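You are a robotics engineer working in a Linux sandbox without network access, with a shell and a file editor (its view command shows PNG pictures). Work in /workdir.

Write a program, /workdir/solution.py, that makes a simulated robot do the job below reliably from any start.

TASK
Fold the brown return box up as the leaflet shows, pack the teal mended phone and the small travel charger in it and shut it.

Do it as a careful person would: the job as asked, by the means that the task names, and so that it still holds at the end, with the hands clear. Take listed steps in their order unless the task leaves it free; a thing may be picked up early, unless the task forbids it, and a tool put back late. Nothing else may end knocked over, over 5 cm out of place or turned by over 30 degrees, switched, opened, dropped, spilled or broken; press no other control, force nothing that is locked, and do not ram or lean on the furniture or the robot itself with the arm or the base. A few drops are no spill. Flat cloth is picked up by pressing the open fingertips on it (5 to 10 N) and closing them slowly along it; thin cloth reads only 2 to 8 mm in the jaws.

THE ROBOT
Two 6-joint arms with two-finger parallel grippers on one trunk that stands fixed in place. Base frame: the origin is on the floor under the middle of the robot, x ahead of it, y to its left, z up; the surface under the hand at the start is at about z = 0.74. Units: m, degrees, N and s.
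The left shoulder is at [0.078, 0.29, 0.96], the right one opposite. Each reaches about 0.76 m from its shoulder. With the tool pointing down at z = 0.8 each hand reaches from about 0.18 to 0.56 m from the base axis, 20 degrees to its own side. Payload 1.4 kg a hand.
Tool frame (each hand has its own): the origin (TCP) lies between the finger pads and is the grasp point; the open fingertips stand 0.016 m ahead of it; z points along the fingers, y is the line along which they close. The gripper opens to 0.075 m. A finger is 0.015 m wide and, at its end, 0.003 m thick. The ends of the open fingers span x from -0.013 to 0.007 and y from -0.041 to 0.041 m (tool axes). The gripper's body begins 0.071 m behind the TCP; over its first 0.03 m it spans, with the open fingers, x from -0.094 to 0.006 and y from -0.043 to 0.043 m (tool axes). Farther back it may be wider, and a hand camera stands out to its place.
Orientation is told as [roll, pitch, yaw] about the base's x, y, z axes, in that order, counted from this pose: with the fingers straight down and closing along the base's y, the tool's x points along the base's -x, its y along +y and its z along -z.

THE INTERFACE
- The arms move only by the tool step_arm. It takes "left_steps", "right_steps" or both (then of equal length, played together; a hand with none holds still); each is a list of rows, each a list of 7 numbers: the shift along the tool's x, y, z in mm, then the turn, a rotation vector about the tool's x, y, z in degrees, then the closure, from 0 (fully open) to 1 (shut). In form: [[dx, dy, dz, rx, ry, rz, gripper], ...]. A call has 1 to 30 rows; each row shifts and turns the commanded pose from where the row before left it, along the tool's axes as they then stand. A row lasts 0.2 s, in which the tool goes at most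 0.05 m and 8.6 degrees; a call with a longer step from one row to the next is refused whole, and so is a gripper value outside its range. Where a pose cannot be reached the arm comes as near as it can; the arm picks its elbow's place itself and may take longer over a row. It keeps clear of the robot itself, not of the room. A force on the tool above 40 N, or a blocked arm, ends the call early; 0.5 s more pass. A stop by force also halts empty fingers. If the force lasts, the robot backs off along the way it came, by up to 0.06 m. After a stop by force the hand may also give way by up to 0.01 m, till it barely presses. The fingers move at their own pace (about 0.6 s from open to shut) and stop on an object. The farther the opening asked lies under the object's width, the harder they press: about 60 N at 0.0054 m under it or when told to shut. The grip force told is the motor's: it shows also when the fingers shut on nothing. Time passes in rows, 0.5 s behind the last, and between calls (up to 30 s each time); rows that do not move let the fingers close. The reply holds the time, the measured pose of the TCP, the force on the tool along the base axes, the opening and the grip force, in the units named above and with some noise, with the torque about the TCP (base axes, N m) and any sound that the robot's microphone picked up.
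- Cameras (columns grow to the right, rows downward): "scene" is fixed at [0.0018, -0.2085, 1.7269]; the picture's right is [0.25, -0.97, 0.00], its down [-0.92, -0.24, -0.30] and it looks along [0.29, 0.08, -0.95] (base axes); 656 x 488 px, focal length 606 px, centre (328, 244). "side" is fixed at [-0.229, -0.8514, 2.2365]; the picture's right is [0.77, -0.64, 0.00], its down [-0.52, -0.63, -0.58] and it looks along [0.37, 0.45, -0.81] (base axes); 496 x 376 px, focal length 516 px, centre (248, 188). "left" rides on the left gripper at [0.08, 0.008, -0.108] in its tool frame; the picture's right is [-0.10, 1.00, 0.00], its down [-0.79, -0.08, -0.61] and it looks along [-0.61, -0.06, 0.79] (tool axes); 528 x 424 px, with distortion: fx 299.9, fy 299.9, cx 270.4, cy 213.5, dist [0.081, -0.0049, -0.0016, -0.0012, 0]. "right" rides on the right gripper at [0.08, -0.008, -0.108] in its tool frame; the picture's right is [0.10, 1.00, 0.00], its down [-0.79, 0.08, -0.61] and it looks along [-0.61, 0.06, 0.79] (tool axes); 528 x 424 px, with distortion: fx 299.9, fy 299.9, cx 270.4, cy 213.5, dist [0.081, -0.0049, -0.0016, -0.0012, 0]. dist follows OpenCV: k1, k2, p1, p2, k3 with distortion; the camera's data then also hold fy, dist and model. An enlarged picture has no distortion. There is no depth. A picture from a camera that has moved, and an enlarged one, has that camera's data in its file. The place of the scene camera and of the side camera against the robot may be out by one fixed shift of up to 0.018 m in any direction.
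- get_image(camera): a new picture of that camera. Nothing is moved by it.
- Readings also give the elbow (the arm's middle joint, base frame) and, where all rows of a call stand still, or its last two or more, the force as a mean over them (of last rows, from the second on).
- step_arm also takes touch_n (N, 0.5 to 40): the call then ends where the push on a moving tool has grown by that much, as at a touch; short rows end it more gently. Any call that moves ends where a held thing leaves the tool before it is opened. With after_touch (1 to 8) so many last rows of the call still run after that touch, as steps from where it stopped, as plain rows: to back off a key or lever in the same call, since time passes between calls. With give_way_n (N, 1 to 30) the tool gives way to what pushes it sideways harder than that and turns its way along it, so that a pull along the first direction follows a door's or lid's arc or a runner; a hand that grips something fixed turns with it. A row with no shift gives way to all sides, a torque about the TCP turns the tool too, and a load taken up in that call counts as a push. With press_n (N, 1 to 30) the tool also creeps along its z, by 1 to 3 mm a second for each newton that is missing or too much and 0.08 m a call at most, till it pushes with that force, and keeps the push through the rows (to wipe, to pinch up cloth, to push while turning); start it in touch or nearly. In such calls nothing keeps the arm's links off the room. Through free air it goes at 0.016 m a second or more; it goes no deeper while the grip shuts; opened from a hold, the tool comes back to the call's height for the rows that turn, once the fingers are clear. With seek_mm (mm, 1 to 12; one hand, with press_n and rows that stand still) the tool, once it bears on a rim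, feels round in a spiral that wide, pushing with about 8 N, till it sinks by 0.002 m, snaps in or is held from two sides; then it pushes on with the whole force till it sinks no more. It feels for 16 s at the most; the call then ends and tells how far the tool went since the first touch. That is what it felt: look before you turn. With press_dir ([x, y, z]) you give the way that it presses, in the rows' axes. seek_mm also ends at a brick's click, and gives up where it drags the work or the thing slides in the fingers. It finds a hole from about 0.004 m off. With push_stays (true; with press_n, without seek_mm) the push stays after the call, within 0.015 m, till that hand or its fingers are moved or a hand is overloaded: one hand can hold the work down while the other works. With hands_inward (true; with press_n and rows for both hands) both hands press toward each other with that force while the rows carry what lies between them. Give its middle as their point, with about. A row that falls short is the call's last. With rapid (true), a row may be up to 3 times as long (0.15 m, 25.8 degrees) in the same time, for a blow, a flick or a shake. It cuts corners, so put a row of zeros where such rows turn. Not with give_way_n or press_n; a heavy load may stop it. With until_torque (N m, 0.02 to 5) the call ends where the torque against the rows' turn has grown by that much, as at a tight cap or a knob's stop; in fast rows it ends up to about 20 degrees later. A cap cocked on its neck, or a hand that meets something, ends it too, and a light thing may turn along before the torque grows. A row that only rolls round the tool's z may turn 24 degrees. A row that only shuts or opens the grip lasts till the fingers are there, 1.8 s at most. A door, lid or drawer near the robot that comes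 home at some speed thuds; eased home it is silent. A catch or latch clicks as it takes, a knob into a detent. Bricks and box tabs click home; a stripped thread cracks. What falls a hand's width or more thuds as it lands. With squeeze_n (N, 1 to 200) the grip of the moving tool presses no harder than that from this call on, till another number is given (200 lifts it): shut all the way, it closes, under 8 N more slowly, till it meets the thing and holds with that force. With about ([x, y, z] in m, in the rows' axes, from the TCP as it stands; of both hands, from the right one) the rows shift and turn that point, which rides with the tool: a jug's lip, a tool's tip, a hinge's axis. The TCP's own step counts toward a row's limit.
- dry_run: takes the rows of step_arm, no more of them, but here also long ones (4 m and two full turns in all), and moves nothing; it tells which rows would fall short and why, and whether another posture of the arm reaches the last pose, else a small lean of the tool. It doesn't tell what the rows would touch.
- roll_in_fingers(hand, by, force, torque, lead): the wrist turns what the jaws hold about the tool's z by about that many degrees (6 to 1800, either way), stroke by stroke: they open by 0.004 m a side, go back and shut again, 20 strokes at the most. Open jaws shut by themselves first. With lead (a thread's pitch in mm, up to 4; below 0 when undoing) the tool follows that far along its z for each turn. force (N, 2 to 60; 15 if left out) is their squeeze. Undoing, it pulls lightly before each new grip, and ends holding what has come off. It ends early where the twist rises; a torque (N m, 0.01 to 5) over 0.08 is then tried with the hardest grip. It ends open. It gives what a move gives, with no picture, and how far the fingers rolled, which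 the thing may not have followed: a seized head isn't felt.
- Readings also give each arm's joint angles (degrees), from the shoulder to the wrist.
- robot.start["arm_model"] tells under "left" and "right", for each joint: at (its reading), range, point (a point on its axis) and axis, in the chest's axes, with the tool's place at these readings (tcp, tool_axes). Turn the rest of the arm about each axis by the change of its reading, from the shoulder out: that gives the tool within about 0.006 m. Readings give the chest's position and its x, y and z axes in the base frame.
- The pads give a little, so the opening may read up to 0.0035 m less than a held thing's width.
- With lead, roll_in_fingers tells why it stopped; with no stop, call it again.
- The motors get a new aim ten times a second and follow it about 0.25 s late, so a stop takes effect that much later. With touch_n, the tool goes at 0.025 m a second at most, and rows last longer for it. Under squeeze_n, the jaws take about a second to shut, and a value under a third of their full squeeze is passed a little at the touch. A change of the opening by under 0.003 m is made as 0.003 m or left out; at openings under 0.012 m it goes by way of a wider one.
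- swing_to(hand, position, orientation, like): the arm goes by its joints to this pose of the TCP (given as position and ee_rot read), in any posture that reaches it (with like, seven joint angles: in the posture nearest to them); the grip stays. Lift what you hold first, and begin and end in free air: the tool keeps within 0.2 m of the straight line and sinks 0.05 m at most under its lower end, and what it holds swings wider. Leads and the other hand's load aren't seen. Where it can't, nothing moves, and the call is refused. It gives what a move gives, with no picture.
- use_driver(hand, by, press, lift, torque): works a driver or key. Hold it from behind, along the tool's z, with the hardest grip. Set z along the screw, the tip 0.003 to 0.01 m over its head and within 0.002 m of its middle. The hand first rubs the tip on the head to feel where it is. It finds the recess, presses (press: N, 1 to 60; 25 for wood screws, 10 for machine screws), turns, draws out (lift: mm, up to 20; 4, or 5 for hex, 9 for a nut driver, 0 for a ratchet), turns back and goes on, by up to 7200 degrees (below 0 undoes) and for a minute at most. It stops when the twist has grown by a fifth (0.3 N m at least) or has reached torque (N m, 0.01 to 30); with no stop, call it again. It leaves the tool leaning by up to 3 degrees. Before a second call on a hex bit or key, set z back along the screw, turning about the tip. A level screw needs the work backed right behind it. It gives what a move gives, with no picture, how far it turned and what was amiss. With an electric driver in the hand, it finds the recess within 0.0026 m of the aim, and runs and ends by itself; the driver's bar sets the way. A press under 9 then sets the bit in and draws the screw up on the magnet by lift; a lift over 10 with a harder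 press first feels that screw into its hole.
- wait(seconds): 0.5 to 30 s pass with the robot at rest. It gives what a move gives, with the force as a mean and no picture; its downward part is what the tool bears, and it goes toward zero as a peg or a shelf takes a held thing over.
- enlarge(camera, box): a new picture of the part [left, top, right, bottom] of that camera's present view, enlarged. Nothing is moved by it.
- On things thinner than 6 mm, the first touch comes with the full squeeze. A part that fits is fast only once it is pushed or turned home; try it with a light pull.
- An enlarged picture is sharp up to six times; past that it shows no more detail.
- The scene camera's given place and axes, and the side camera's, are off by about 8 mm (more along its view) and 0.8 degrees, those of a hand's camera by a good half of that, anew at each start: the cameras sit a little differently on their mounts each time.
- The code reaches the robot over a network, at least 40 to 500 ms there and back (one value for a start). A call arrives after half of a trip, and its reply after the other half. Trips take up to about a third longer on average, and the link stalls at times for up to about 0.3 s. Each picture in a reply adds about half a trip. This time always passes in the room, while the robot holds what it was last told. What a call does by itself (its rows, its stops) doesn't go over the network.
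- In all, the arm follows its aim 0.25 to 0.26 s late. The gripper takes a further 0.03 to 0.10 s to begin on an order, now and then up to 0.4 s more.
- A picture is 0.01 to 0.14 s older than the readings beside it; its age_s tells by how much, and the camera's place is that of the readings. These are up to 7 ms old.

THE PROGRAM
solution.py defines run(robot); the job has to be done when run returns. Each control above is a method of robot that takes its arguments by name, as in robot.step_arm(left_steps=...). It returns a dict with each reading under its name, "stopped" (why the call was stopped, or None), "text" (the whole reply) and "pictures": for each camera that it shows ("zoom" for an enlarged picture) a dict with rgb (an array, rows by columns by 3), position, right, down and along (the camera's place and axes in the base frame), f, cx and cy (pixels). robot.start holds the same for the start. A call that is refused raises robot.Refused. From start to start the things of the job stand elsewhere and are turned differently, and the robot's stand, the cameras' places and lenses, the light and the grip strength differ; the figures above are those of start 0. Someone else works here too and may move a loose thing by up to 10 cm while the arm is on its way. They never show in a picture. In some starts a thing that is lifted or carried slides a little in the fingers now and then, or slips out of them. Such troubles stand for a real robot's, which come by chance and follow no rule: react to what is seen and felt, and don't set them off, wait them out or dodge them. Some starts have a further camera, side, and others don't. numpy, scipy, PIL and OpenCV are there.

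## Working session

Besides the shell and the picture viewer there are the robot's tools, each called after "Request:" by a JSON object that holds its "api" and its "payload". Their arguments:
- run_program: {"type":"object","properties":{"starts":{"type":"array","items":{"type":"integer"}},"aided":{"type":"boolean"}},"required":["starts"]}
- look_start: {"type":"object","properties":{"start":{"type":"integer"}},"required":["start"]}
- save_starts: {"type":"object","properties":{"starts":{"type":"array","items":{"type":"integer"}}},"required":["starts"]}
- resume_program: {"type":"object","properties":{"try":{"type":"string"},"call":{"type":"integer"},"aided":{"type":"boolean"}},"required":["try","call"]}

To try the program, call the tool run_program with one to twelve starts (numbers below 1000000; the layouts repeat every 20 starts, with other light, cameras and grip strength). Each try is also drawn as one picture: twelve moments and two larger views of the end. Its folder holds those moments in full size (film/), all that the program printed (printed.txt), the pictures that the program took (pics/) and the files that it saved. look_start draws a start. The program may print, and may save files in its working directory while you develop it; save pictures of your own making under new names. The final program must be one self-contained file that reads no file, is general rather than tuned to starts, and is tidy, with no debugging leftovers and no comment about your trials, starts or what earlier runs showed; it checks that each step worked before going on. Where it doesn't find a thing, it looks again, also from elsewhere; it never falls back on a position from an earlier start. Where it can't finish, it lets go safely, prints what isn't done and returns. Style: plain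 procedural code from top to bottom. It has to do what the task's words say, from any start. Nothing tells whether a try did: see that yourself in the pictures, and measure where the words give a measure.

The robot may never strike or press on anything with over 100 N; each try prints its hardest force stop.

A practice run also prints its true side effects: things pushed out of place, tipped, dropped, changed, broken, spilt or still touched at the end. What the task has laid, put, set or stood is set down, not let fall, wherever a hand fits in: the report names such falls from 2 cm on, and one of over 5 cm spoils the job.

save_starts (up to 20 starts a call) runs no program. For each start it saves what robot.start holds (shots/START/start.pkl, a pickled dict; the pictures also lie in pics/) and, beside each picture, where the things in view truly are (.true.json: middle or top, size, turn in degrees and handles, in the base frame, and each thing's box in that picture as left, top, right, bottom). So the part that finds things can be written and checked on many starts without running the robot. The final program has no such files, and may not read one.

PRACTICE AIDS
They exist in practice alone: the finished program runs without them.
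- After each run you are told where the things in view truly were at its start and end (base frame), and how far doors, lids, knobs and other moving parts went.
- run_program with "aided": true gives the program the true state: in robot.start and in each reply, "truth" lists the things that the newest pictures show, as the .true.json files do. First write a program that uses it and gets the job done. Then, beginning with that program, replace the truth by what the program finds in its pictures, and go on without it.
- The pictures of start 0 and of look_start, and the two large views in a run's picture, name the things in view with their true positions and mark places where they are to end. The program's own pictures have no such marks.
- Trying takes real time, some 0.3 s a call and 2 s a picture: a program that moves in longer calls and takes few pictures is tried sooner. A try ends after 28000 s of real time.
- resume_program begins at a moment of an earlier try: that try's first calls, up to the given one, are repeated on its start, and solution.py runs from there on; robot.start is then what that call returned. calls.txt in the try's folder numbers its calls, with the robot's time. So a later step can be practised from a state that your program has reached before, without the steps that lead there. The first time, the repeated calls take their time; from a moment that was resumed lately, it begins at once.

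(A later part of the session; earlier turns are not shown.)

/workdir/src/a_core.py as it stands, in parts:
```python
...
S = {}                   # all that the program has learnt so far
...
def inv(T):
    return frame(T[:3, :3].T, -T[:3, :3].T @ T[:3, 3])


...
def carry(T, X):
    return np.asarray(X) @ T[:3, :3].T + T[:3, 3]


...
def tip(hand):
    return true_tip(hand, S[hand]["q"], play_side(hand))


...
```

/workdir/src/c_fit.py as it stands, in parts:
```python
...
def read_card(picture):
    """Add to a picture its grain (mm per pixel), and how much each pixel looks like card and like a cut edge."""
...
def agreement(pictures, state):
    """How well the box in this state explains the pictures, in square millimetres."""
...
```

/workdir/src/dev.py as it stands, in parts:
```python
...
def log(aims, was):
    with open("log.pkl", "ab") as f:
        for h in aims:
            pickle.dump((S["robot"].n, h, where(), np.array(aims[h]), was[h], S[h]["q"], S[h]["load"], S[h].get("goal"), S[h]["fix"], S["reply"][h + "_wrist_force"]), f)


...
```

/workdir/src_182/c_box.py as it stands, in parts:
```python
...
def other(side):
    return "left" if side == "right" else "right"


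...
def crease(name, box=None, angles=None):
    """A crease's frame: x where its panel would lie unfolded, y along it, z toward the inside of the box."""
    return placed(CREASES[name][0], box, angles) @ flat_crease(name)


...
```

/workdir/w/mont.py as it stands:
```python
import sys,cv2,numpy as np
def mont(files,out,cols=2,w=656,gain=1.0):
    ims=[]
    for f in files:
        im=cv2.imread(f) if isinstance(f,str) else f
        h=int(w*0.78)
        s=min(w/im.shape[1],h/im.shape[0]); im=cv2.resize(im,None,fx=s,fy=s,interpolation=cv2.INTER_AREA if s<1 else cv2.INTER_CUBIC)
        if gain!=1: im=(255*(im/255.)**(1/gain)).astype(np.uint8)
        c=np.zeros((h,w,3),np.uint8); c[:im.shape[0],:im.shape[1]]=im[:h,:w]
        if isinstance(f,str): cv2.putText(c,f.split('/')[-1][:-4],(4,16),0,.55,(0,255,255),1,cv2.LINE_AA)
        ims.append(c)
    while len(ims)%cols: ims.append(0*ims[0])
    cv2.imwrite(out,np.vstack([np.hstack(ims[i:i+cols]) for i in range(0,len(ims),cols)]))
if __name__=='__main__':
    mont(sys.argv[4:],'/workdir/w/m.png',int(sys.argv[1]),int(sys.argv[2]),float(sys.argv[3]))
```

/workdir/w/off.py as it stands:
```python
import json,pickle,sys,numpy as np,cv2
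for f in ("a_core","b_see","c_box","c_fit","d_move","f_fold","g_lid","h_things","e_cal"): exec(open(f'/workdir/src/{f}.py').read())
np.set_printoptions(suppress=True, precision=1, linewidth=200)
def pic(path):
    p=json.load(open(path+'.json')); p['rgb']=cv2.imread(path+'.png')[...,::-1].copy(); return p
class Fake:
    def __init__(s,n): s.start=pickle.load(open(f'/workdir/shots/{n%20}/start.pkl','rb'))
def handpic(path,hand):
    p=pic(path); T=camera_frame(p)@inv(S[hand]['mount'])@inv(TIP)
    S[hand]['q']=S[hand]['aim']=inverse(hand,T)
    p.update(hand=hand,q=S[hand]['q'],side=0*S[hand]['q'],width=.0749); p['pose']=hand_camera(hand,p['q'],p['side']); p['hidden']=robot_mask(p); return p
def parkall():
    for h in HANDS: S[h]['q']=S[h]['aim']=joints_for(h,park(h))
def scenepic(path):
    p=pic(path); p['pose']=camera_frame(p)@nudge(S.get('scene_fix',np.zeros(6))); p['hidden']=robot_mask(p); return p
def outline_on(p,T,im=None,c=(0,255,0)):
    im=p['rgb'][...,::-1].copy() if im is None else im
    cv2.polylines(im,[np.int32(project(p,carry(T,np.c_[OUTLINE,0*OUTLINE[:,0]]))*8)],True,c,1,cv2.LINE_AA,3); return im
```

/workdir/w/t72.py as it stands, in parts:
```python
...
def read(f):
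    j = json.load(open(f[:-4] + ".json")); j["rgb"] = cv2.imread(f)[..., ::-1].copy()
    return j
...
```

View /workdir/w/m1.png

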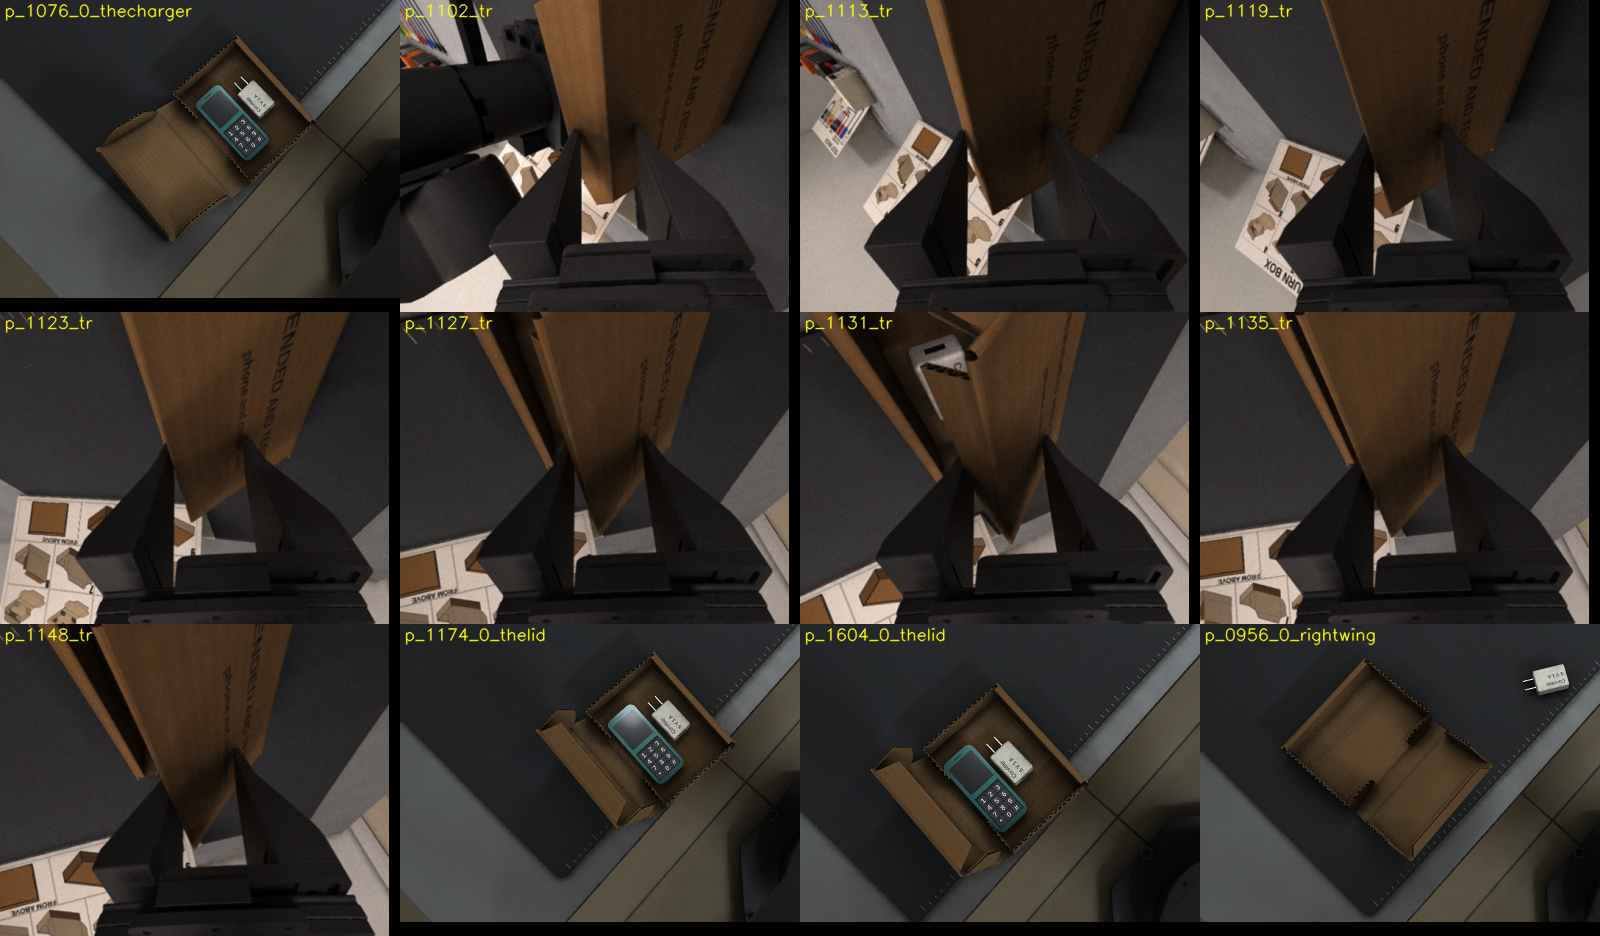

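View /workdir/w/m2.png

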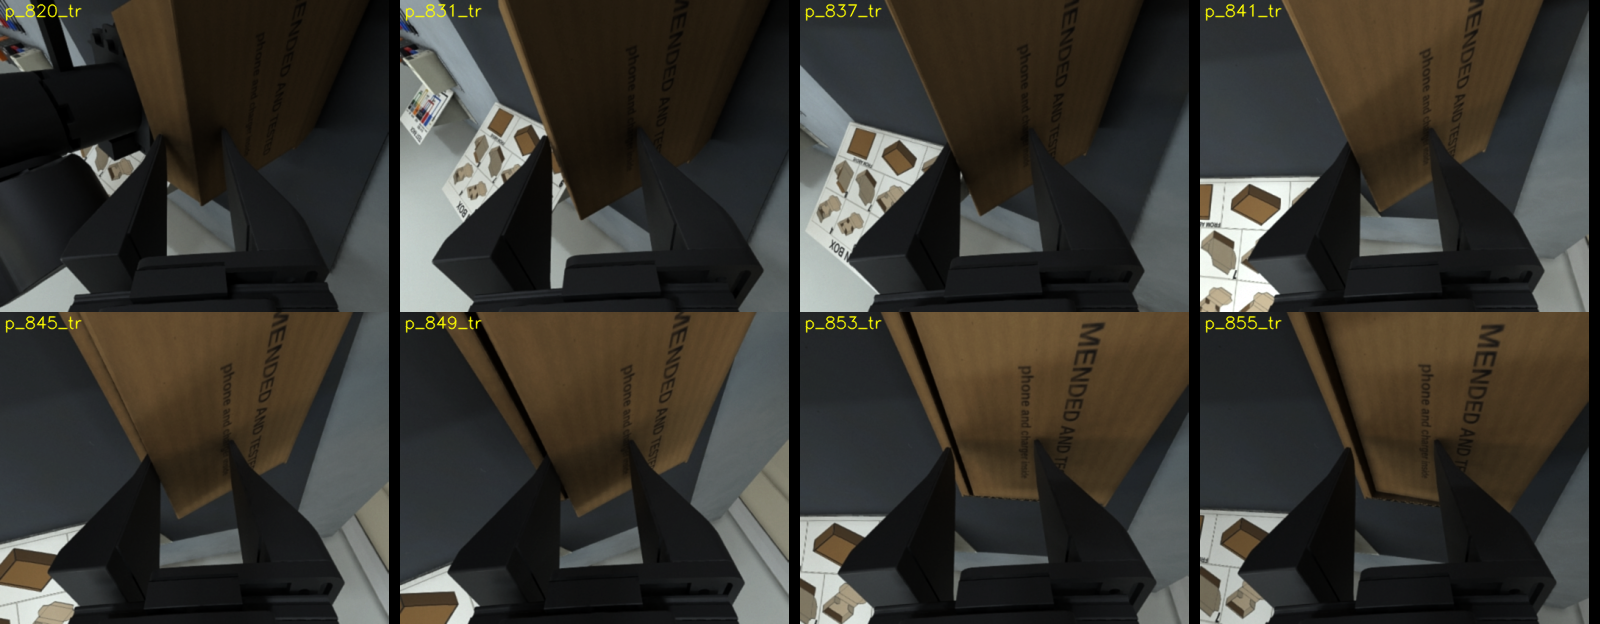

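```bash
cd /workdir; for f in $(ls -d runs/1[5-8]*_start*/ ); do p=$f/printed.txt; if grep -q "wing" $p && grep -q "thelid" $p; then echo "$(basename $f) $(grep -o '[LR]wing [0-9]*[^ ]*\( *([0-9]*)\)\?' $p | tr '\n' ' ') | $(grep -o 'z -\?[0-9]*' $p | head -4| tr '\n' ' ')"; fi; done | cut -c1-150 | tail -70; sed -n 140,150p src/dev.py; cat runs/184_start1047/trace.txt | wc
```

```text
171_start42 Lwing 91(94) Rwing 94(92)  | z 0 
171_start52 Lwing 90(93) Rwing 88(87)  | z -1 
171_start54 Lwing 90 Rwing 92(93)  | z -2 
171_start55 Lwing 89 Rwing 94(92)  | z 1 
171_start56 Lwing 90(90) Rwing 95(97)  | z -2 
171_start57 Lwing 89 Rwing 89(88)  | z 0 
171_start58 Lwing 91 Rwing 96(94)  | z -2 
171_start59 Lwing 88 Rwing 92(92)  | z 0 
171_start60 Lwing 86 Rwing 92(92)  | z -1 
171_start61 Lwing 88 Rwing 93(95)  | z -1 
171_start64 Lwing 90 Rwing 90(92)  | z 0 
172_start62 Lwing 94(96) Rwing 89(87)  | z -1 
172_start63 Lwing 91 Rwing 93(94) Lwing 102(93!) Lwing 101(93!) Lwing 101(93!) Lwing 101(93!) Lwing 101(93!)  | z -1 z 0 z -1 z 0 
172_start65 Lwing 92(95) Rwing 95(93)  | z -3 
172_start66 Lwing 85 Rwing 100(98)  | z 0 
172_start67 Lwing 91 Rwing 92(93)  | z -2 
172_start68 Lwing 72 Lwing 90 Rwing 96(92)  | z 0 
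172_start69 Lwing 90 Rwing 99(98)  | z -3 
172_start70 Lwing 91(94) Rwing 91(91)  | z -1 
172_start71 Lwing 91 Rwing 99(98)  | z -2 
172_start75 Lwing 84 Rwing 89(89)  | z -2 
172_start79 Lwing 95 Rwing 88(90)  | z 0 
184_start1038 Lwing 94 Rwing 96  | z -3 
184_start1040 Lwing 85 Rwing 93  | z -2 
184_start1041 Lwing 90 Rwing 88  | z -2 
184_start1042 Lwing 87 Rwing 93  | z 0 
184_start1043 Lwing 91 Rwing 91  | z 0 
184_start1044 Lwing 91 Rwing 94  | z 0 
184_start1045 Lwing 90 Rwing 89  | z 0 
184_start1046 Lwing 91 Rwing 92  | z 0 
184_start1047 Lwing 67 Lwing 93 Rwing 86  | z 23 z 22 z 26 z 23 
184_start1048 Lwing 94 Rwing 88  | z -2 
184_start1049 Lwing 90 Rwing 96  | z 0 
184_start1058 Lwing 92 Rwing 95  | z -2 
        if t["box"]["tilt"]: line += f" TILT {t['box']['tilt']}"
    now = {short(k): v["now"] for k, v in t.items() if "now" in v}
    old = S.get("before", state)
    for k in CREASES:
        off = k in now and abs(now[k] - state[k]) > (7 if k not in S["caught"] else 12)
        if off or abs(state[k] - old[k]) > 6 and k not in S["caught"]:
            line += f" {abbr(k)} {state[k]:.0f}" + (f"({now[k]:.0f}{'!' * off})" if k in now else "")
    print(line)
    for i, p in enumerate(pictures):
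        name = f"{n:04d}_{i}_" + re.sub(r"\W", "_", str(S.get("what")))[:12]
        p = {k: v for k, v in p.items() if k not in ("card", "flutes", "unsure")}
    163    2414   10891grep: runs/163_start40//printed.txt: No such file or directory
grep: runs/163_start41//printed.txt: No such file or directory
grep: runs/163_start42//printed.txt: No such file or directory
grep: runs/163_start43//printed.txt: No such file or directory
grep: runs/163_start44//printed.txt: No such file or directory
grep: runs/163_start45//printed.txt: No such file or directory
grep: runs/163_start46//printed.txt: No such file or directory
grep: runs/163_start47//printed.txt: No such file or directory
grep: runs/163_start48//printed.txt: No such file or directory
grep: runs/163_start49//printed.txt: No such file or directory
```

```bash
cd /workdir; cat > w/t96.py <<'EOF'
exec(open('/workdir/w/t32.py').read().split("if __name__")[0])
import glob,os
def load(d,tag):
    f=glob.glob(f'/workdir/runs/{d}/p_{tag}_0_*.pkl')[0]
    return pickle.load(open(f,'rb')),f
x,f=load('184_start1047','0956'); print(type(x), x.keys() if isinstance(x,dict) else len(x))
EOF
python3 w/t96.py; cat w/t92.py | head -40; sed -n 150,175p src/dev.py
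```

```text
<class 'tuple'> 3
import sys,pickle,glob,re,time
from multiprocessing import Pool
exec(open('/workdir/w/t32.py').read().split("if __name__")[0])
if sys.argv[1]=='old':
    exec(open('/workdir/src_177/c_fit.py').read())
cv2.setNumThreads(1)
def one(f):
    d=f.rsplit('/',1)[0]
    st,_=pickle.load(open(d+'/ck_cal.pkl','rb')); S.update(st)
    p,t,s=pickle.load(open(f,'rb')); S.update(s); read_card(p)
    if 'box' not in t or p['grain']>1.0: return None
    t0=time.time()
    guesses=[box_state(),s['before']]
    states=[fit_state([p],shift_roughly(p,g,range(-24,25,3)),S['touched']) for g in guesses]
    st=max(states,key=lambda q:agreement([p],q)+40*(q is states[0]))
    T=S['gauge']@lying(*t['box']['centre'][:2],t['box']['yaw']*DEG)
    now={short(k):v['now'] for k,v in t.items() if 'now' in v}
    return f[14:],np.hypot(st['x']-T[0,3]*1000,st['y']-T[1,3]*1000),outline_match(p,st)[0],{k:st[k]-now[k] for k in now},time.time()-t0
if __name__=='__main__':
    fs=sorted(glob.glob('/workdir/runs/17[12]_*/p_0[0-9][0-9][0-9]_0_*.pkl'))
    with Pool(int(sys.argv[2])) as P: r=[x for x in P.map(one,fs) if x]
    pickle.dump(r,open(f'/workdir/w/fit_{sys.argv[1]}.pkl','wb'))
    print(len(r),'pos',np.percentile([x[1] for x in r],[50,90,99,100]),'match',np.percentile([x[2] for x in r],[0,1,10,50])*100,'time',np.percentile([x[4] for x in r],[50,100]))
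    for k in ('back','lid','flap','left wing','right wing','left side','right side'):
        print(k,np.percentile([abs(x[3][k]) for x in r if k in x[3]],[50,90,99,100]))
        p = {k: v for k, v in p.items() if k not in ("card", "flutes", "unsure")}
        pickle.dump((p, t, dict({k: S[k] for k in ("box", "angles", "gauge", "touched", "caught", "before") if k in S}, state=state)), open(f"p_{name}.pkl", "wb"))
        cv2.imwrite(f"p_{name}.png", p["rgb"][..., ::-1])


def gauge():
    look_at_blank()
    t = truth()
    if "box" in t: S["gauge"] = S["box"] @ inv(lying(*t["box"]["centre"][:2], t["box"]["yaw"] * DEG))


def box_off(t):
    if "box" not in t or "gauge" not in S: return ""
    D = inv(S["box"]) @ S["gauge"] @ lying(*t["box"]["centre"][:2], t["box"]["yaw"] * DEG)
    return f"box{D[0, 3] * 1000:+.0f}{D[1, 3] * 1000:+.0f}{yaw_of(D) / DEG:+.0f}t{t['box']['tilt']}"


def polar(hand, H, label):
    if not S.get("trace"):
        return print(label, end=" ")
    keep(f"{S['robot'].n}_tr", look(hand))
    t = {short(k): v for k, v in truth().items()}
    name = S["touched"][-1][0]
    q = S[hand]["q"]; T = true_tip(hand, q)
    J = np.array([np.r_[(true_tip(hand, q + e * 1e-5) - T)[:3, 3], rotvec(true_tip(hand, q + e * 1e-5)[:3, :3] @ T[:3, :3].T)] for e in np.eye(6)]) / 1e-5
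    rest = (S[hand]["aim"] - q - S[hand]["load"]) / friction(hand, q)
```

```bash
cd /workdir; cat > w/t96.py <<'EOF'
exec(open('/workdir/w/t32.py').read().split("if __name__")[0])
import glob,os
ims=[]
def load(d,tag):
    f=glob.glob(f'/workdir/runs/{d}/p_{tag}_0_*.pkl')[0]
    st,_=pickle.load(open(f'/workdir/runs/{d}/ck_cal.pkl','rb')); S.update(st)
    p,t,s=pickle.load(open(f,'rb')); S.update(s); S.setdefault('tipped',False); read_card(p)
    return p,t,{'tipped':False,**s['state']}
for d,tags in (('184_start1047',('0708','0768','0825','0882','0956','0980','1028','1076','1174','1191','1288','1604')),('184_start1048',('0705','0729','0896')),('184_start1040',('0670','0747','0771','0986')),('184_start1041',('0743','0766','0862'))):
  for tag in tags:
    p,t,st=load(d,tag)
    out=[]
    for w in ('left wing','right wing'):
        A=np.arange(60,110,1.0); sc=np.array([agreement([p],{**st,w:a}) for a in A])
        out.append((round(st[w]),A[sc.argmax()],A[sc>sc.max()-15][[0,-1]].tolist()))
    print(d,tag,{k:round(st[k]) for k in ('yaw','back','lid','flap','left side','right side')},out)
    if d.endswith('47') and tag in ('0708','0768','0825','0882','0956','1076'): ims.append(p['rgb'][...,::-1])
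mont(ims,'/workdir/w/m.png',3,560,0.7)
EOF
python3 w/t96.py
```

```text
184_start1047 0708 {'yaw': 93, 'back': 38, 'lid': 2, 'flap': 52, 'left side': 89, 'right side': 89} [(67, np.float64(67.0), [67.0, 68.0]), (0, np.float64(60.0), [60.0, 60.0])]
184_start1047 0768 {'yaw': 93, 'back': 38, 'lid': 2, 'flap': 52, 'left side': 89, 'right side': 89} [(68, np.float64(68.0), [68.0, 69.0]), (0, np.float64(60.0), [60.0, 60.0])]
184_start1047 0825 {'yaw': 93, 'back': 36, 'lid': 4, 'flap': 52, 'left side': 89, 'right side': 89} [(70, np.float64(69.0), [69.0, 70.0]), (0, np.float64(60.0), [60.0, 60.0])]
184_start1047 0882 {'yaw': 94, 'back': 38, 'lid': 3, 'flap': 52, 'left side': 89, 'right side': 89} [(93, np.float64(93.0), [93.0, 94.0]), (0, np.float64(60.0), [60.0, 60.0])]
184_start1047 0956 {'yaw': 91, 'back': 37, 'lid': 3, 'flap': 52, 'left side': 89, 'right side': 89} [(94, np.float64(94.0), [94.0, 94.0]), (86, np.float64(85.0), [85.0, 86.0])]
184_start1047 0980 {'yaw': -6, 'back': 37, 'lid': 3, 'flap': 56, 'left side': 89, 'right side': 89} [(92, np.float64(92.0), [91.0, 93.0]), (86, np.float64(86.0), [86.0, 87.0])]
184_start1047 1028 {'yaw': -6, 'back': 37, 'lid': 3, 'flap': 56, 'left side': 89, 'right side': 89} [(92, np.float64(92.0), [91.0, 93.0]), (86, np.float64(86.0), [86.0, 87.0])]
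184_start1047 1076 {'yaw': -6, 'back': 37, 'lid': 3, 'flap': 56, 'left side': 89, 'right side': 89} [(91, np.float64(91.0), [90.0, 92.0]), (88, np.float64(88.0), [87.0, 88.0])]
184_start1047 1174 {'yaw': -7, 'back': 54, 'lid': 18, 'flap': 86, 'left side': 89, 'right side': 89} [(91, np.float64(91.0), [85.0, 97.0]), (82, np.float64(82.0), [80.0, 84.0])]
184_start1047 1191 {'yaw': -7, 'back': 54, 'lid': 18, 'flap': 86, 'left side': 89, 'right side': 89} [(91, np.float64(90.0), [86.0, 94.0]), (82, np.float64(82.0), [81.0, 84.0])]
184_start1047 1288 {'yaw': -6, 'back': 55, 'lid': 17, 'flap': 86, 'left side': 89, 'right side': 89} [(91, np.float64(90.0), [86.0, 94.0]), (82, np.float64(82.0), [80.0, 82.0])]
184_start1047 1604 {'yaw': -6, 'back': 49, 'lid': 27, 'flap': 86, 'left side': 89, 'right side': 89} [(90, np.float64(85.0), [68.0, 109.0]), (83, np.float64(81.0), [80.0, 83.0])]
184_start1048 0705 {'yaw': 90, 'back': 40, 'lid': 0, 'flap': 63, 'left side': 89, 'right side': 89} [(94, np.float64(94.0), [94.0, 94.0]), (88, np.float64(87.0), [87.0, 89.0])]
184_start1048 0729 {'yaw': -6, 'back': 41, 'lid': 0, 'flap': 63, 'left side': 89, 'right side': 89} [(94, np.float64(92.0), [90.0, 95.0]), (91, np.float64(91.0), [90.0, 91.0])]
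184_start1048 0896 {'yaw': -6, 'back': 40, 'lid': 0, 'flap': 63, 'left side': 89, 'right side': 89} [(92, np.float64(91.0), [91.0, 94.0]), (91, np.float64(91.0), [90.0, 91.0])]
184_start1040 0670 {'yaw': 92, 'back': 37, 'lid': 6, 'flap': 65, 'left side': 89, 'right side': 89} [(85, np.float64(84.0), [83.0, 85.0]), (0, np.float64(88.0), [80.0, 92.0])]
184_start1040 0747 {'yaw': 90, 'back': 38, 'lid': 5, 'flap': 65, 'left side': 89, 'right side': 89} [(85, np.float64(85.0), [83.0, 86.0]), (93, np.float64(93.0), [92.0, 94.0])]
184_start1040 0771 {'yaw': -6, 'back': 38, 'lid': 5, 'flap': 64, 'left side': 89, 'right side': 89} [(85, np.float64(85.0), [85.0, 86.0]), (93, np.float64(93.0), [93.0, 93.0])]
184_start1040 0986 {'yaw': -6, 'back': 38, 'lid': 5, 'flap': 64, 'left side': 89, 'right side': 89} [(86, np.float64(86.0), [85.0, 86.0]), (92, np.float64(92.0), [92.0, 92.0])]
184_start1041 0743 {'yaw': 90, 'back': 33, 'lid': 7, 'flap': 56, 'left side': 89, 'right side': 89} [(90, np.float64(90.0), [90.0, 91.0]), (88, np.float64(87.0), [87.0, 88.0])]
184_start1041 0766 {'yaw': -6, 'back': 34, 'lid': 7, 'flap': 63, 'left side': 89, 'right side': 89} [(90, np.float64(90.0), [90.0, 90.0]), (89, np.float64(89.0), [88.0, 89.0])]
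184_start1041 0862 {'yaw': -6, 'back': 34, 'lid': 7, 'flap': 63, 'left side': 89, 'right side': 89} [(90, np.float64(90.0), [90.0, 91.0]), (88, np.float64(88.0), [88.0, 88.0])]
```

View /workdir/w/m.png

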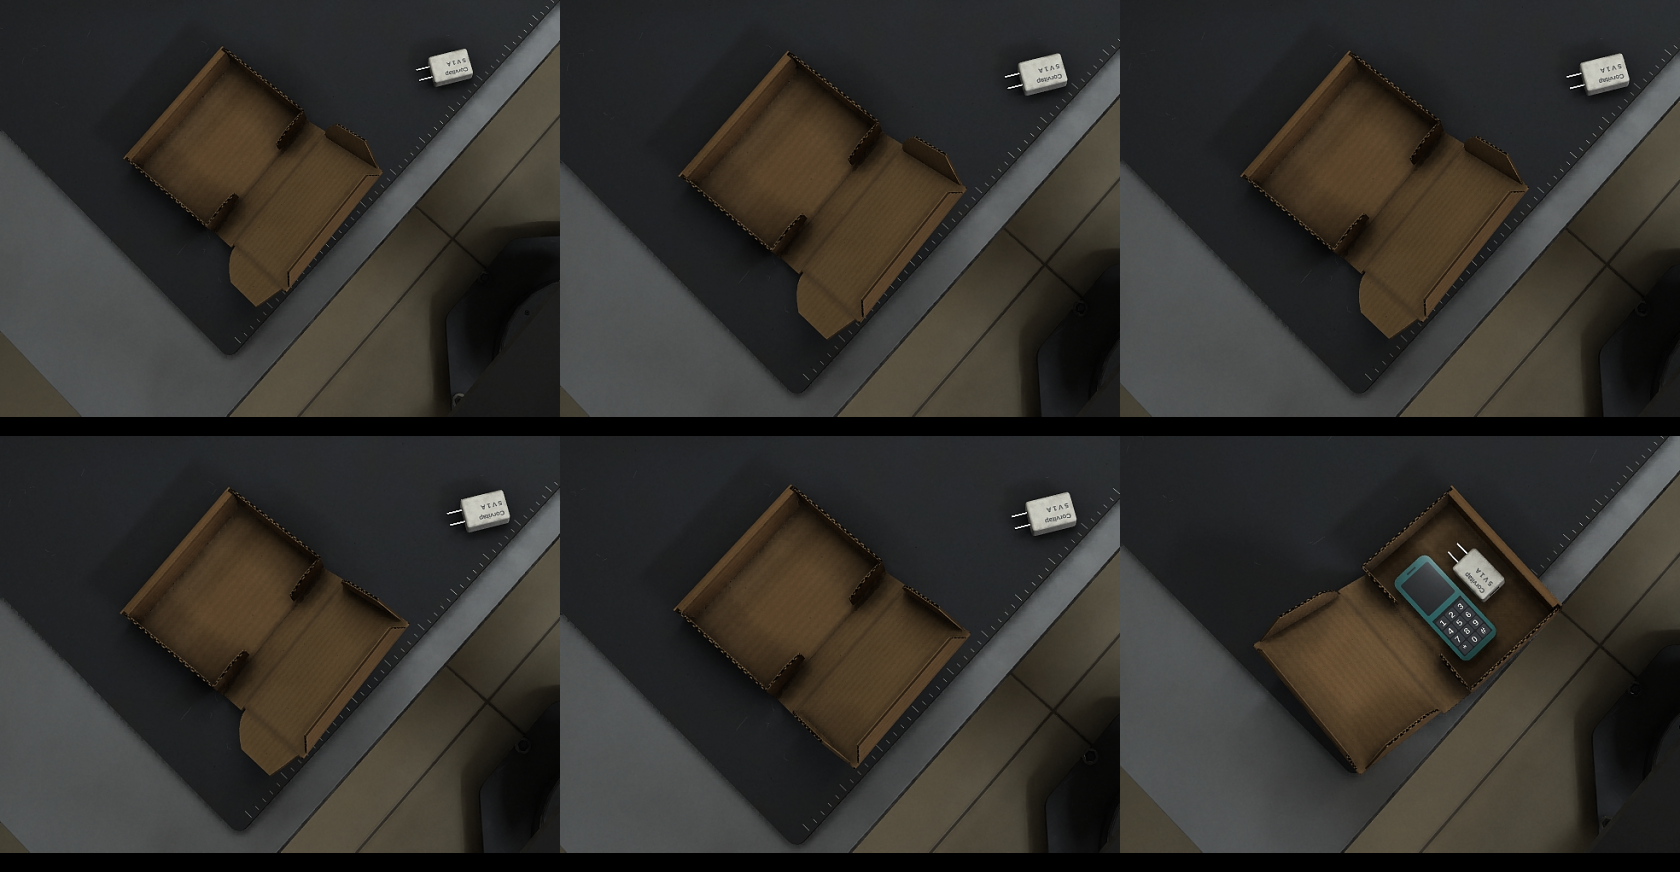

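```bash
cd /workdir; sed -n 285,385p src/a_core.py; sed -n 1,118p src/dev.py; sed -n 175,233p src/dev.py
```

```text
            if others:
                send(others)
            done = owner[min(int(re.search(r"row (\d+)", reply["stopped"])[1]), len(owner)) - 1]
        elif short_rows(reply["text"]):
            print("SHORT", where(), [l[:5] + re.sub("the arm would|short by| degrees", "", l[58:]) for l in reply["text"].splitlines() if "reach" in l])  # dev
            for hand in aims:
                S[hand].update(aim=S[hand]["q"] + S[hand]["load"], astray=True)
            if max(map(float, re.findall(r"short by ([\d.]+) m", reply["text"])), default=1) > 0.012:
                raise GiveUp("a hand could not get to its place")


def aims_along(hand, poses, pushes=None, leeway=0.046):
    """Joint aims that lead the soft, rubbing joints through these poses; pushes lists a force and its point for each.
    A push is cut down where the aim would lie so far off that the arm counts as blocked."""
    arm = S[hand]
    side = np.clip((arm["aim"] - arm["q"] - arm["load"]) / friction(hand, arm["q"]), -1, 1)
    last, aims = arm["q"], []
    for i, T in enumerate(poses):
        q = joints_in_range(hand, T)
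        force, point = pushes[i] if pushes else (np.zeros(3), None)
        load = give(hand, q, force, point)
        side = np.clip(side + (q - last) / (0.12 * DEG), -1, 1)
        lead = (friction(hand, q) + BACKLASH) * side
        while norm((forward(hand, q + lead + load) - forward(hand, q))[:3, 3]) > min(leeway + 0.0046 * norm(force), 0.124):
            force, load = 0.97 * force, 0.97 * load
        aims.append(q + lead + load)
        arm["load"] = load
        last = q
    arm["goal"] = poses[-1]
    return aims


def downward(forces):
    return [(-UP * force, None) for force in forces]


def line(A, B, pace=0.02):
    turn = norm(rotvec(A[:3, :3].T @ B[:3, :3]))
    n = int(max(norm(B[:3, 3] - A[:3, 3]) / pace, turn / (7 * DEG))) + 1
    return [between(A, B, (i + 1) / n) for i in range(n)]


def route(hand, stations, pace=0.02):
    poses, last = [], tip(hand)
    for T in stations:
        poses += line(last, T, pace)
        last = T
    return poses


def follow(hand, poses, pushes=None, grip=None, rest=0, leeway=0.046):
    aims = aims_along(hand, poses, pushes, leeway)
    send({hand: aims + aims[-1:] * rest}, None if grip is None else {hand: np.atleast_1d(grip)})


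def press_on(hand, poses, pushes):
    """Build up a strong push; a stretched arm that then counts as blocked pushes less."""
    try:
        follow(hand, poses, pushes, rest=2, leeway=0.07)
    except GiveUp:
        follow(hand, poses[-6:], pushes[-6:], rest=2)


def track(hand, poses, pushes, piece=3, most=7.0, grips=None, behind=1.0, extra=np.zeros(6)):
    """Follow a path against a load: after every few rows, what the joints lag behind is added to their aims, and returned.
    Where the fingertips are farther behind than is allowed, the path waits for them."""
    arm = S[hand]
    aims = aims_along(hand, poses, pushes)
    limit = np.abs([give(hand, arm["q"], most * e) for e in np.eye(3)]).max(0) + 0.5 * DEG
    for i in range(0, len(poses), piece):
        part = aims[i:i + piece]
        T = poses[i + len(part) - 1]
        for gain in (0.7, 1, 1, 1, 1):
            send({hand: [a + extra for a in part]}, None if grips is None else {hand: grips[i:i + piece][-len(part):]})
            extra = np.clip(extra + gain * (joints_in_range(hand, T) + BACKLASH * play_side(hand) - arm["q"]), -limit, limit)
            if S.get("trace") == "polar" and "H" in S: polar(hand, S["H"], str(np.int32(np.round((tip(hand) - T)[:3, 3] @ S["H"][:3, :3] * 1000))))  # dev
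            elif S.get("trace") in HANDS: trace(hand, T)  # dev
            if norm((T - tip(hand))[:3, 3]) < behind:
                break
            part = part[-1:]
    arm["load"] = arm["load"] + extra
    return extra


def ease_off(hand, poses):
    """Follow these poses while the push that the hand has built up fades away."""
    load = S[hand]["load"]
    aims = aims_along(hand, poses)
    send({hand: [a + load * share for a, share in zip(aims, np.linspace(1, 0, len(aims) + 1)[1:])]})


def settle(hand, T=None, within=0.0012):
    """Correct the aim until the fingertips rest at T."""
    arm = S[hand]
    T = arm["goal"] = arm["goal"] if T is None else T
    for allowed in (0.035, 0.018, 0.012):
        off = (tip(hand) - T)[:3, 3]
        if norm(off) < within:
            return True
        if norm(np.r_[off[:2], max(off[2], 0.4 * off[2])]) > allowed:
            peek("blocked", hand); print("off", where(), (tip(hand) - T)[:3, 3] * 1000, arm["q"] / DEG, (arm["aim"] - arm["q"]) / DEG, (joints_for(hand, T) - arm["q"]) / DEG, allowed)  # dev


# ---------------------------------------------------------------- development only
import pickle, time, os
np.set_printoptions(suppress=True, precision=1, linewidth=200)


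class Counted:
    def __init__(self, robot, n=0):
        self.robot, self.n, self.start, self.Refused, self.last = robot, n, robot.start, robot.Refused, robot.start

    def __getattr__(self, name):
        def call(**kw):
            self.n += 1
            self.last = getattr(self.robot, name)(**kw)
            if S.get("forces") and name == "step_arm":
                h = S["forces"]
                print(self.n, np.array(self.last[h + "_wrist_force"]), np.array(self.last[h + "_torque"]) * 100, np.array(self.last[h + "_position"]) * 1000)
            for l in self.last["text"].splitlines():
                if "heard" in l: print(">>", self.n, l[7:30], end=" ")
            return self.last
        return call


def ckpt(name):
    pickle.dump(({k: v for k, v in S.items() if k != "robot"}, S["robot"].n), open(f"ck_{name}.pkl", "wb"))
    open("ck.txt", "a").write(f"{name} {S['robot'].n}\n")


def restore(robot, path):
    state, n = pickle.load(open(path, "rb"))
    S.clear(); S.update(state); S["robot"] = Counted(robot, n)
    S.setdefault("missed", np.zeros(2)); S.setdefault("tipped", False)


def auto(robot):
    import glob
    for d in sorted(glob.glob("/workdir/runs/*_start*"), reverse=True)[:400]:
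        if not os.path.exists(d + "/ck.txt") or not os.path.exists(d + "/calls.txt"): continue
        times = {l.split()[0]: float(l.split()[1]) for l in open(d + "/calls.txt") if l[0].isdigit()}
        for name, n in [l.split() for l in open(d + "/ck.txt")][::-1]:
            if abs(times.get(n, -9) - robot.start["time_s"]) < 0.2:
                state, m = pickle.load(open(f"{d}/ck_{name}.pkl", "rb"))
                if m == int(n) and all(norm(np.subtract(state["reply"][h + "_position"], robot.start[h + "_position"])) < 0.008 for h in HANDS):
                    restore(robot, f"{d}/ck_{name}.pkl")
                    return name
    raise RuntimeError("no checkpoint")


def truth():
    return {t["name"].replace("brown return box", "").strip() or "box": t for t in S["robot"].last.get("truth", [])}


def tell(label="", *hands):
    t = truth()
    s = label
    for k, v in t.items():
        pass
    for h in hands:
        s += f" {h[0]}{np.int32(np.round(inbox_(tip(h)[:3, 3])))} w{S[h]['width'] * 1000:.0f} F{np.int32(np.round(S['reply'][h + '_wrist_force']))}"
    if "box" in t: s += " " + box_off(t)
    s += " | " + ", ".join(f"{abbr(short(k))} {v['now']:.0f}" for k, v in sorted(t.items()) if "now" in v and abs(v["now"]) > 2.9 and not any(w in k for w in S.get("mute", ["back ear"])))
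    snd = {k: v for k, v in S["reply"].items() if "sound" in k or "hear" in k}
    print(s, snd or "")


def keep(name, picture):
    pickle.dump((picture, truth(), {k: S[k] for k in ("box", "angles", "gauge") if k in S}), open(f"p_{name}.pkl", "wb"))
    cv2.imwrite(f"p_{name}.png", picture["rgb"][..., ::-1])


def snap(name, r=0.15, c=None):
    c = S["box"][:3, 3] if c is None else c
    keep(name, look_closely(c + corners((-r * 700, r * 700), (-r * 700, r * 700), (0, 40))))


def short(k):
    return {"front wall": "front", "wall top": "top", "inner wall": "inner", "back wall": "back", "lid flap": "flap"}.get(k, k.replace("lid wing", "wing"))


def cheat(name="seen"):
    """Follow the box by the truth (aided runs only)."""
    p = look_closely(spot(0, 30) + corners((-190, 190), (-190, 190), (0, 40)))
    t = truth()
    if "box" in t:
        T = lying(*t["box"]["centre"][:2], t["box"]["yaw"] * DEG)
        if "gauge" not in S: S["gauge"] = S["box"] @ inv(T)
        S["box"] = S["gauge"] @ T
    for k, v in t.items():
        if "now" in v: S["angles"][short(k)] = v["now"]
    if name:
        keep(f"{S['robot'].n:04d}_" + name.replace(" ", "_"), p); tell(f"{S['robot'].n} {name}:")


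def peek(label, *hands):
    if not any(w in label for w in S.get("peeks", [])): return
    p = look(hands[0])
    t = truth()
    keep(f"{S['robot'].n}_" + label.replace(" ", "_"), p)
    tell(label, *hands)




def inbox_(p):
    return carry(inv(S["box"]), p) * 1000


def trace(hand, T):
    p = look(S["trace"] if S["trace"] in HANDS else hand)
    keep(f"{S['robot'].n}_tr", p)
    t = truth()
    print(f"w{S[hand]['width'] * 1000:.0f} g{S['reply'][hand + '_grasp_force']:.0f}", inbox_(tip(hand)[:3, 3]), inbox_(tip(hand)[:3, 3]) - inbox_(T[:3, 3]), "F", inbox_(np.array(S["reply"][hand + "_wrist_force"]) / 1000 + S["box"][:3, 3]),
          box_off(t), ", ".join(f"{short(k).replace('left ', 'L').replace('right ', 'R')} {v['now']:.0f}" for k, v in sorted(t.items()) if "now" in v and abs(v["now"]) > 2.9 and any(k.startswith(w) for w in S.get("watch", [""]))))


def model_force(hand):
    q = S[hand]["q"]; T = true_tip(hand, q)
    rest = (S[hand]["aim"] - q - S[hand]["load"]) / friction(hand, q)
    if name in t:
        a = t[name]["now"] * DEG
        c = carry(inv(H), carry(S["gauge"], t[name]["centre"])) * 1000
        half = 19.7 if "side" in name else 15.8
        p = carry(inv(H), tip(hand)[:3, 3]) * 1000
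        root = c - half * np.array([np.cos(a), 0, np.sin(a)])
        label += f" true {a / DEG:.0f} r{(p - root) @ (np.cos(a), 0, np.sin(a)):.0f} n{(p - root) @ (-np.sin(a), 0, np.cos(a)):.0f} root {root[0]:.0f},{root[2]:.0f}"
    print(label)


def where():
    import traceback
    return "/".join(f"{f.name[:9]}:{f.lineno}" if i == 0 else f.name[:9] for i, f in enumerate(
        [f for f in traceback.extract_stack()[::-1] if f.name not in ("where", "log", "send", "follow", "go", "settle", "<lambda>", "travel", "come_to")][:2]))


def log(aims, was):
    with open("log.pkl", "ab") as f:
        for h in aims:
            pickle.dump((S["robot"].n, h, where(), np.array(aims[h]), was[h], S[h]["q"], S[h]["load"], S[h].get("goal"), S[h]["fix"], S["reply"][h + "_wrist_force"]), f)


def to_file(f):
    import contextlib
    def g(*a):
        if not S.get("tofile") or a[0] == "blocked": return f(*a)
        with open("trace.txt", "a") as out, contextlib.redirect_stdout(out):
            if f.__name__ != "peek": print(S["robot"].n, end=" ")
            return f(*a)
    return g


peek, polar, trace = to_file(peek), to_file(polar), to_file(trace)


def setup():
    gauge()
    ckpt("cal")
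    S["peeks"] = ["blocked", "snag", "press on", "rocked", "let go", "tak"]
    S["mute"] = ["back ear", "inner"]
    S["tofile"] = True
    S["traces"] = {"shut the lid": "left"}
    S["watch"] = ["back", "lid", "wing"]


def job(first, last=None):
    names = [s[0] for s in STEPS]
    pick = lambda w: next(i for i, n in enumerate(names) if w in n)
    try:
        for what, done, step in STEPS[pick(first):pick(last) + 1 if last else None]:
            S["trace"] = S.get("traces", {}).get(what)
            until(what, done, step)
    except Unfinished as trouble:
        print("NOT DONE:", trouble)


def wrap(a):
    return (a + np.pi) % (2 * np.pi) - np.pi
```

```bash
cd /workdir; d=runs/184_start1047; cat $d/ck.txt | tail -30 | tr '\n' ';'; python3 w/mont.py 3 520 0.7 $d/p_634_rocked.png $d/p_725_rocked.png $d/p_787_rocked.png $d/p_843_rocked.png $d/p_542_rocked.png $(ls runs/184_start1048/p_*rocked.png | sed -n 2p)
```

```text
cal 37;42 42;64 64;111 111;180 180;200 200;315 315;squeezed 393;420 420;440 440;484 484;517 517;526 526;594 594;619 619;708 708;768 768;825 825;882 882;956 956;980 980;1028 1028;1076 1076;1174 1174;1191 1191;1288 1288;1385 1385;1484 1484;1504 1504;1604 1604;
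```

View /workdir/w/m.png

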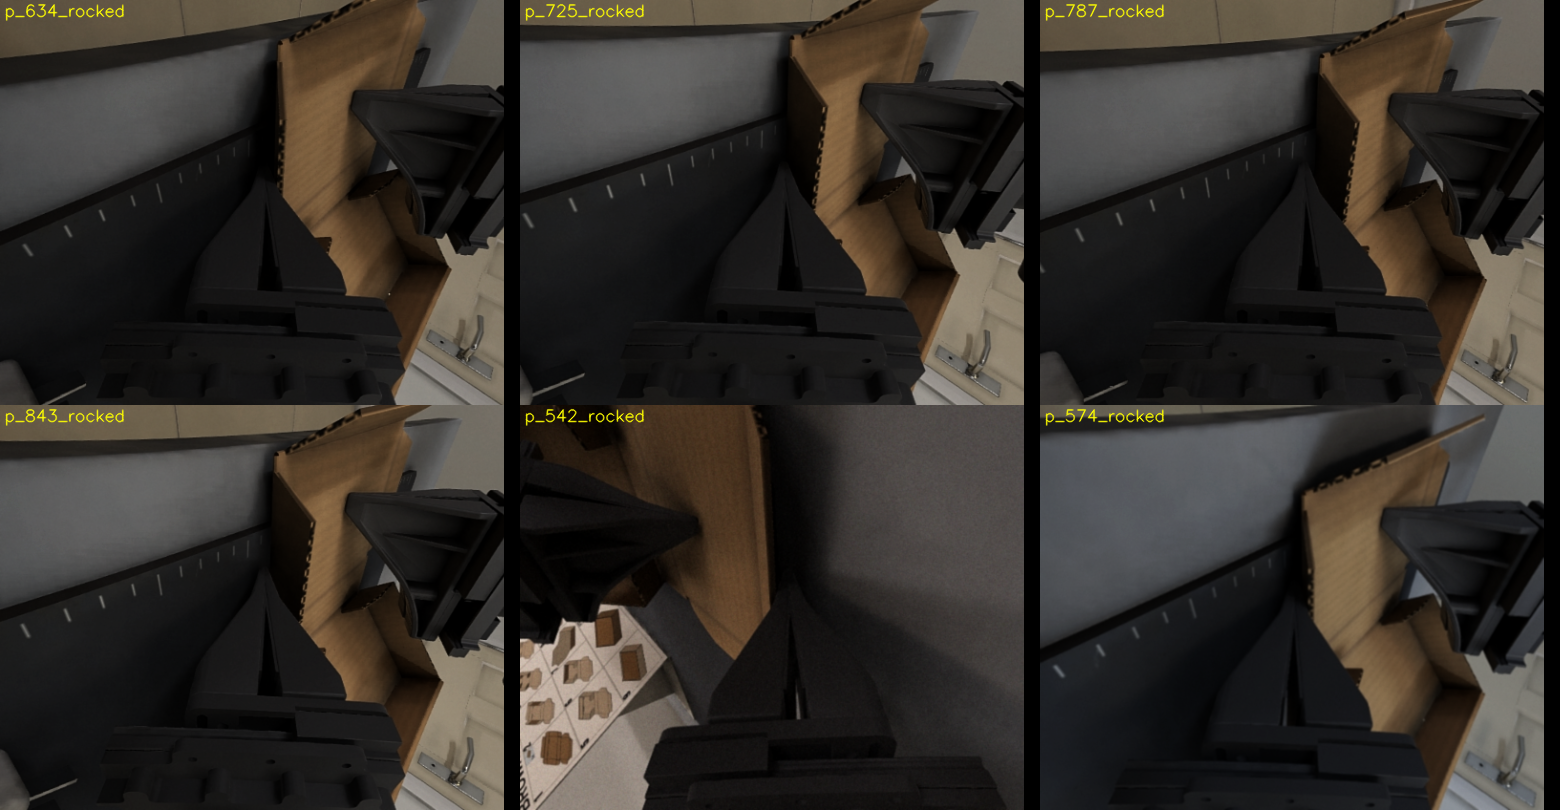

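```bash
cd /workdir; cat > w/t97.py <<'EOF'
exec(open('/workdir/w/t32.py').read().split("if __name__")[0])
import sys
def logs(d):
    f=open(f'/workdir/runs/{d}/log.pkl','rb'); out=[]
    while True:
        try: out.append(pickle.load(f))
        except EOFError: return out
def show(d,a,b,name):
    st,_=pickle.load(open(f'/workdir/runs/{d}/ck_{a}.pkl','rb')); S.update(st)
    H=crease(name,angles={**S['angles'],'back':0,'lid':0})
    folder=other(name.split()[0]); s=''; pin=None
    for n,h,w,aims,was,q,load,goal,fix,F in logs(d):
        if not a<n<b: continue
        S[h]['q']=q; S[h]['aim']=aims[-1]; S[h]['load']=load; S[h]['fix']=fix
        p=carry(inv(H),tip(h)[:3,3])*1000
        if h!=folder and w.startswith('press_on'): s+=f'\n pin {np.int32(np.round(p))} '
        if h==folder and w.startswith('turn_by'):
            s+=f'{np.degrees(np.arctan2(p[2],p[0])):.0f}/{np.hypot(p[0],p[2]):.0f}/{p[1]:.0f} '
        elif h==folder and w.startswith('ease'): s+=' | '
    print(d,a,name,s)
for a,b in ((619,708),(708,768),(768,825),(825,882)): show('184_start1047',a,b,'left wing')
show('184_start1047',882,956,'right wing')
show('184_start1048',560,632,'left wing'); show('184_start1048',632,705,'right wing')
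show('184_start1040',596,670,'left wing'); show('184_start1046',532,609,'left wing');show('184_start1046',609,679,'right wing')
EOF
python3 w/t97.py
```

```text
184_start1047 619 left wing 
 pin [-79  -5  -2] -6/14/11 -3/17/10 -2/16/9 -0/17/10 5/16/9 9/16/9 14/16/9 18/17/8 23/17/8 26/17/8 27/18/9 28/18/9 32/18/9 33/18/9 34/18/9 38/17/8 40/18/8 41/18/8  | 11/22/4 23/21/4 43/20/4 51/19/3 60/18/3 73/16/3 71/13/3 71/13/3 72/13/4 73/13/3 74/13/4 76/13/4 88/12/4 82/7/3 83/7/4 84/7/4 83/7/4 84/7/4 87/7/4 91/8/4 94/8/4 98/7/3 99/7/3 106/7/4  | 
184_start1047 708 left wing 
 pin [-79 -16  -2] 57/16/6 89/15/3 101/12/3 89/7/2 79/6/2 76/7/2 78/7/2 79/6/2 81/7/2 84/7/2 89/7/2 94/8/2 113/8/2 110/7/2 112/8/2 113/8/2 116/8/2 120/7/1 -50/3/-0 -88/3/1  | 
184_start1047 768 left wing 
 pin [-80 -16  -2] 59/15/5 86/14/3 103/13/3 102/9/2 85/7/2 84/7/3 85/7/2 86/7/2 88/7/2 91/7/2 94/7/2 115/7/2 123/5/1 -65/5/-1  | 
184_start1047 825 left wing 
 pin [-79 -17  -2] 57/16/4 82/15/2 94/13/1 103/12/1 107/10/1 107/10/1 111/11/1 111/11/1 111/11/1 111/12/1 113/12/1 115/12/1 120/12/1 -180/13/1  | 
184_start1047 882 right wing 
 pin [-78  10  -5] -5/15/-1 -7/15/-1 -4/16/-1 -1/15/-1 -0/14/-1 7/15/-1 16/15/-1 23/15/-1 27/16/-1 28/16/-1 29/17/-1 31/17/-1 33/17/-1 36/17/-1 36/17/-1 37/17/-1 40/16/-1 46/17/-1  | 13/20/1 22/19/1 33/18/1 54/17/1 80/14/1 87/14/1 89/14/2 92/13/2 97/14/2 100/15/1 126/14/2 165/13/2  | 
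184_start1048 560 left wing 
 pin [-79 -17  -3] 0/12/-5 2/15/-6 8/16/-7 8/17/-6 10/16/-6 14/16/-6 17/17/-6 18/18/-6 28/18/-6 30/19/-5 32/19/-5 33/19/-5 33/19/-5 34/19/-5 39/19/-6 39/19/-5 40/19/-5 45/19/-5  | 13/21/-7 23/20/-7 38/18/-7 69/15/-7 78/14/-7 78/14/-8 80/13/-8 83/13/-7 83/13/-7 84/13/-7 95/13/-7 143/13/-7 178/13/-8  | 
184_start1048 632 right wing 
 pin [-79  17  -4] -3/13/7 -4/14/6 -2/14/6 0/14/6 6/14/7 9/14/7 12/14/7 14/14/7 21/15/7 24/16/7 25/16/7 25/17/8 26/17/8 29/17/7 31/18/7 39/19/7 47/19/7  | 13/21/8 23/19/9 39/18/8 60/17/9 76/16/9 83/15/9 84/14/9 89/15/9 94/15/9 100/15/9 122/13/9 136/12/9 155/12/10 165/12/9  | 
184_start1040 596 left wing 
 pin [-79 -18  -4] -7/13/-5 -4/14/-5 -1/15/-5 3/15/-6 8/15/-6 9/15/-6 15/16/-6 21/17/-5 26/17/-6 31/18/-6 31/19/-6 34/19/-6 35/19/-6 42/19/-6 41/19/-5 42/19/-5 43/19/-5 44/19/-5  | 14/20/-7 20/20/-6 36/19/-7 57/18/-7 72/17/-7 88/15/-7 86/12/-7 86/12/-6 88/12/-6 93/12/-7 96/12/-7 99/13/-7 104/13/-7 132/13/-7 170/13/-7  | 
184_start1046 532 left wing 
 pin [-79 -17  -2] -7/16/-8 -6/16/-8 -5/16/-8 -2/15/-8 2/15/-7 8/15/-8 13/16/-8 17/16/-8 24/16/-7 26/16/-7 29/17/-8 30/17/-7 30/17/-7 32/18/-7 34/18/-6 43/18/-6  | 11/21/-6 22/20/-6 37/19/-6 59/18/-7 83/16/-7 82/12/-7 82/12/-7 83/12/-8 87/12/-7 92/12/-8 94/12/-7 106/13/-7 115/10/-7 131/10/-7 151/10/-7 179/10/-6  | 
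184_start1046 609 right wing 
 pin [-81  14  -4] 1/14/6 4/16/5 10/16/5 12/17/6 16/18/6 19/18/6 22/19/6 24/19/6 28/19/6 30/19/6 33/20/6 36/19/6 36/19/7 37/19/6 38/20/7 41/20/7  | 11/23/8 22/22/8 32/21/8 55/19/8 83/17/8 89/16/8 95/16/8 98/16/8 105/13/7 109/14/7 114/14/7 139/13/7 170/12/7  | 
```

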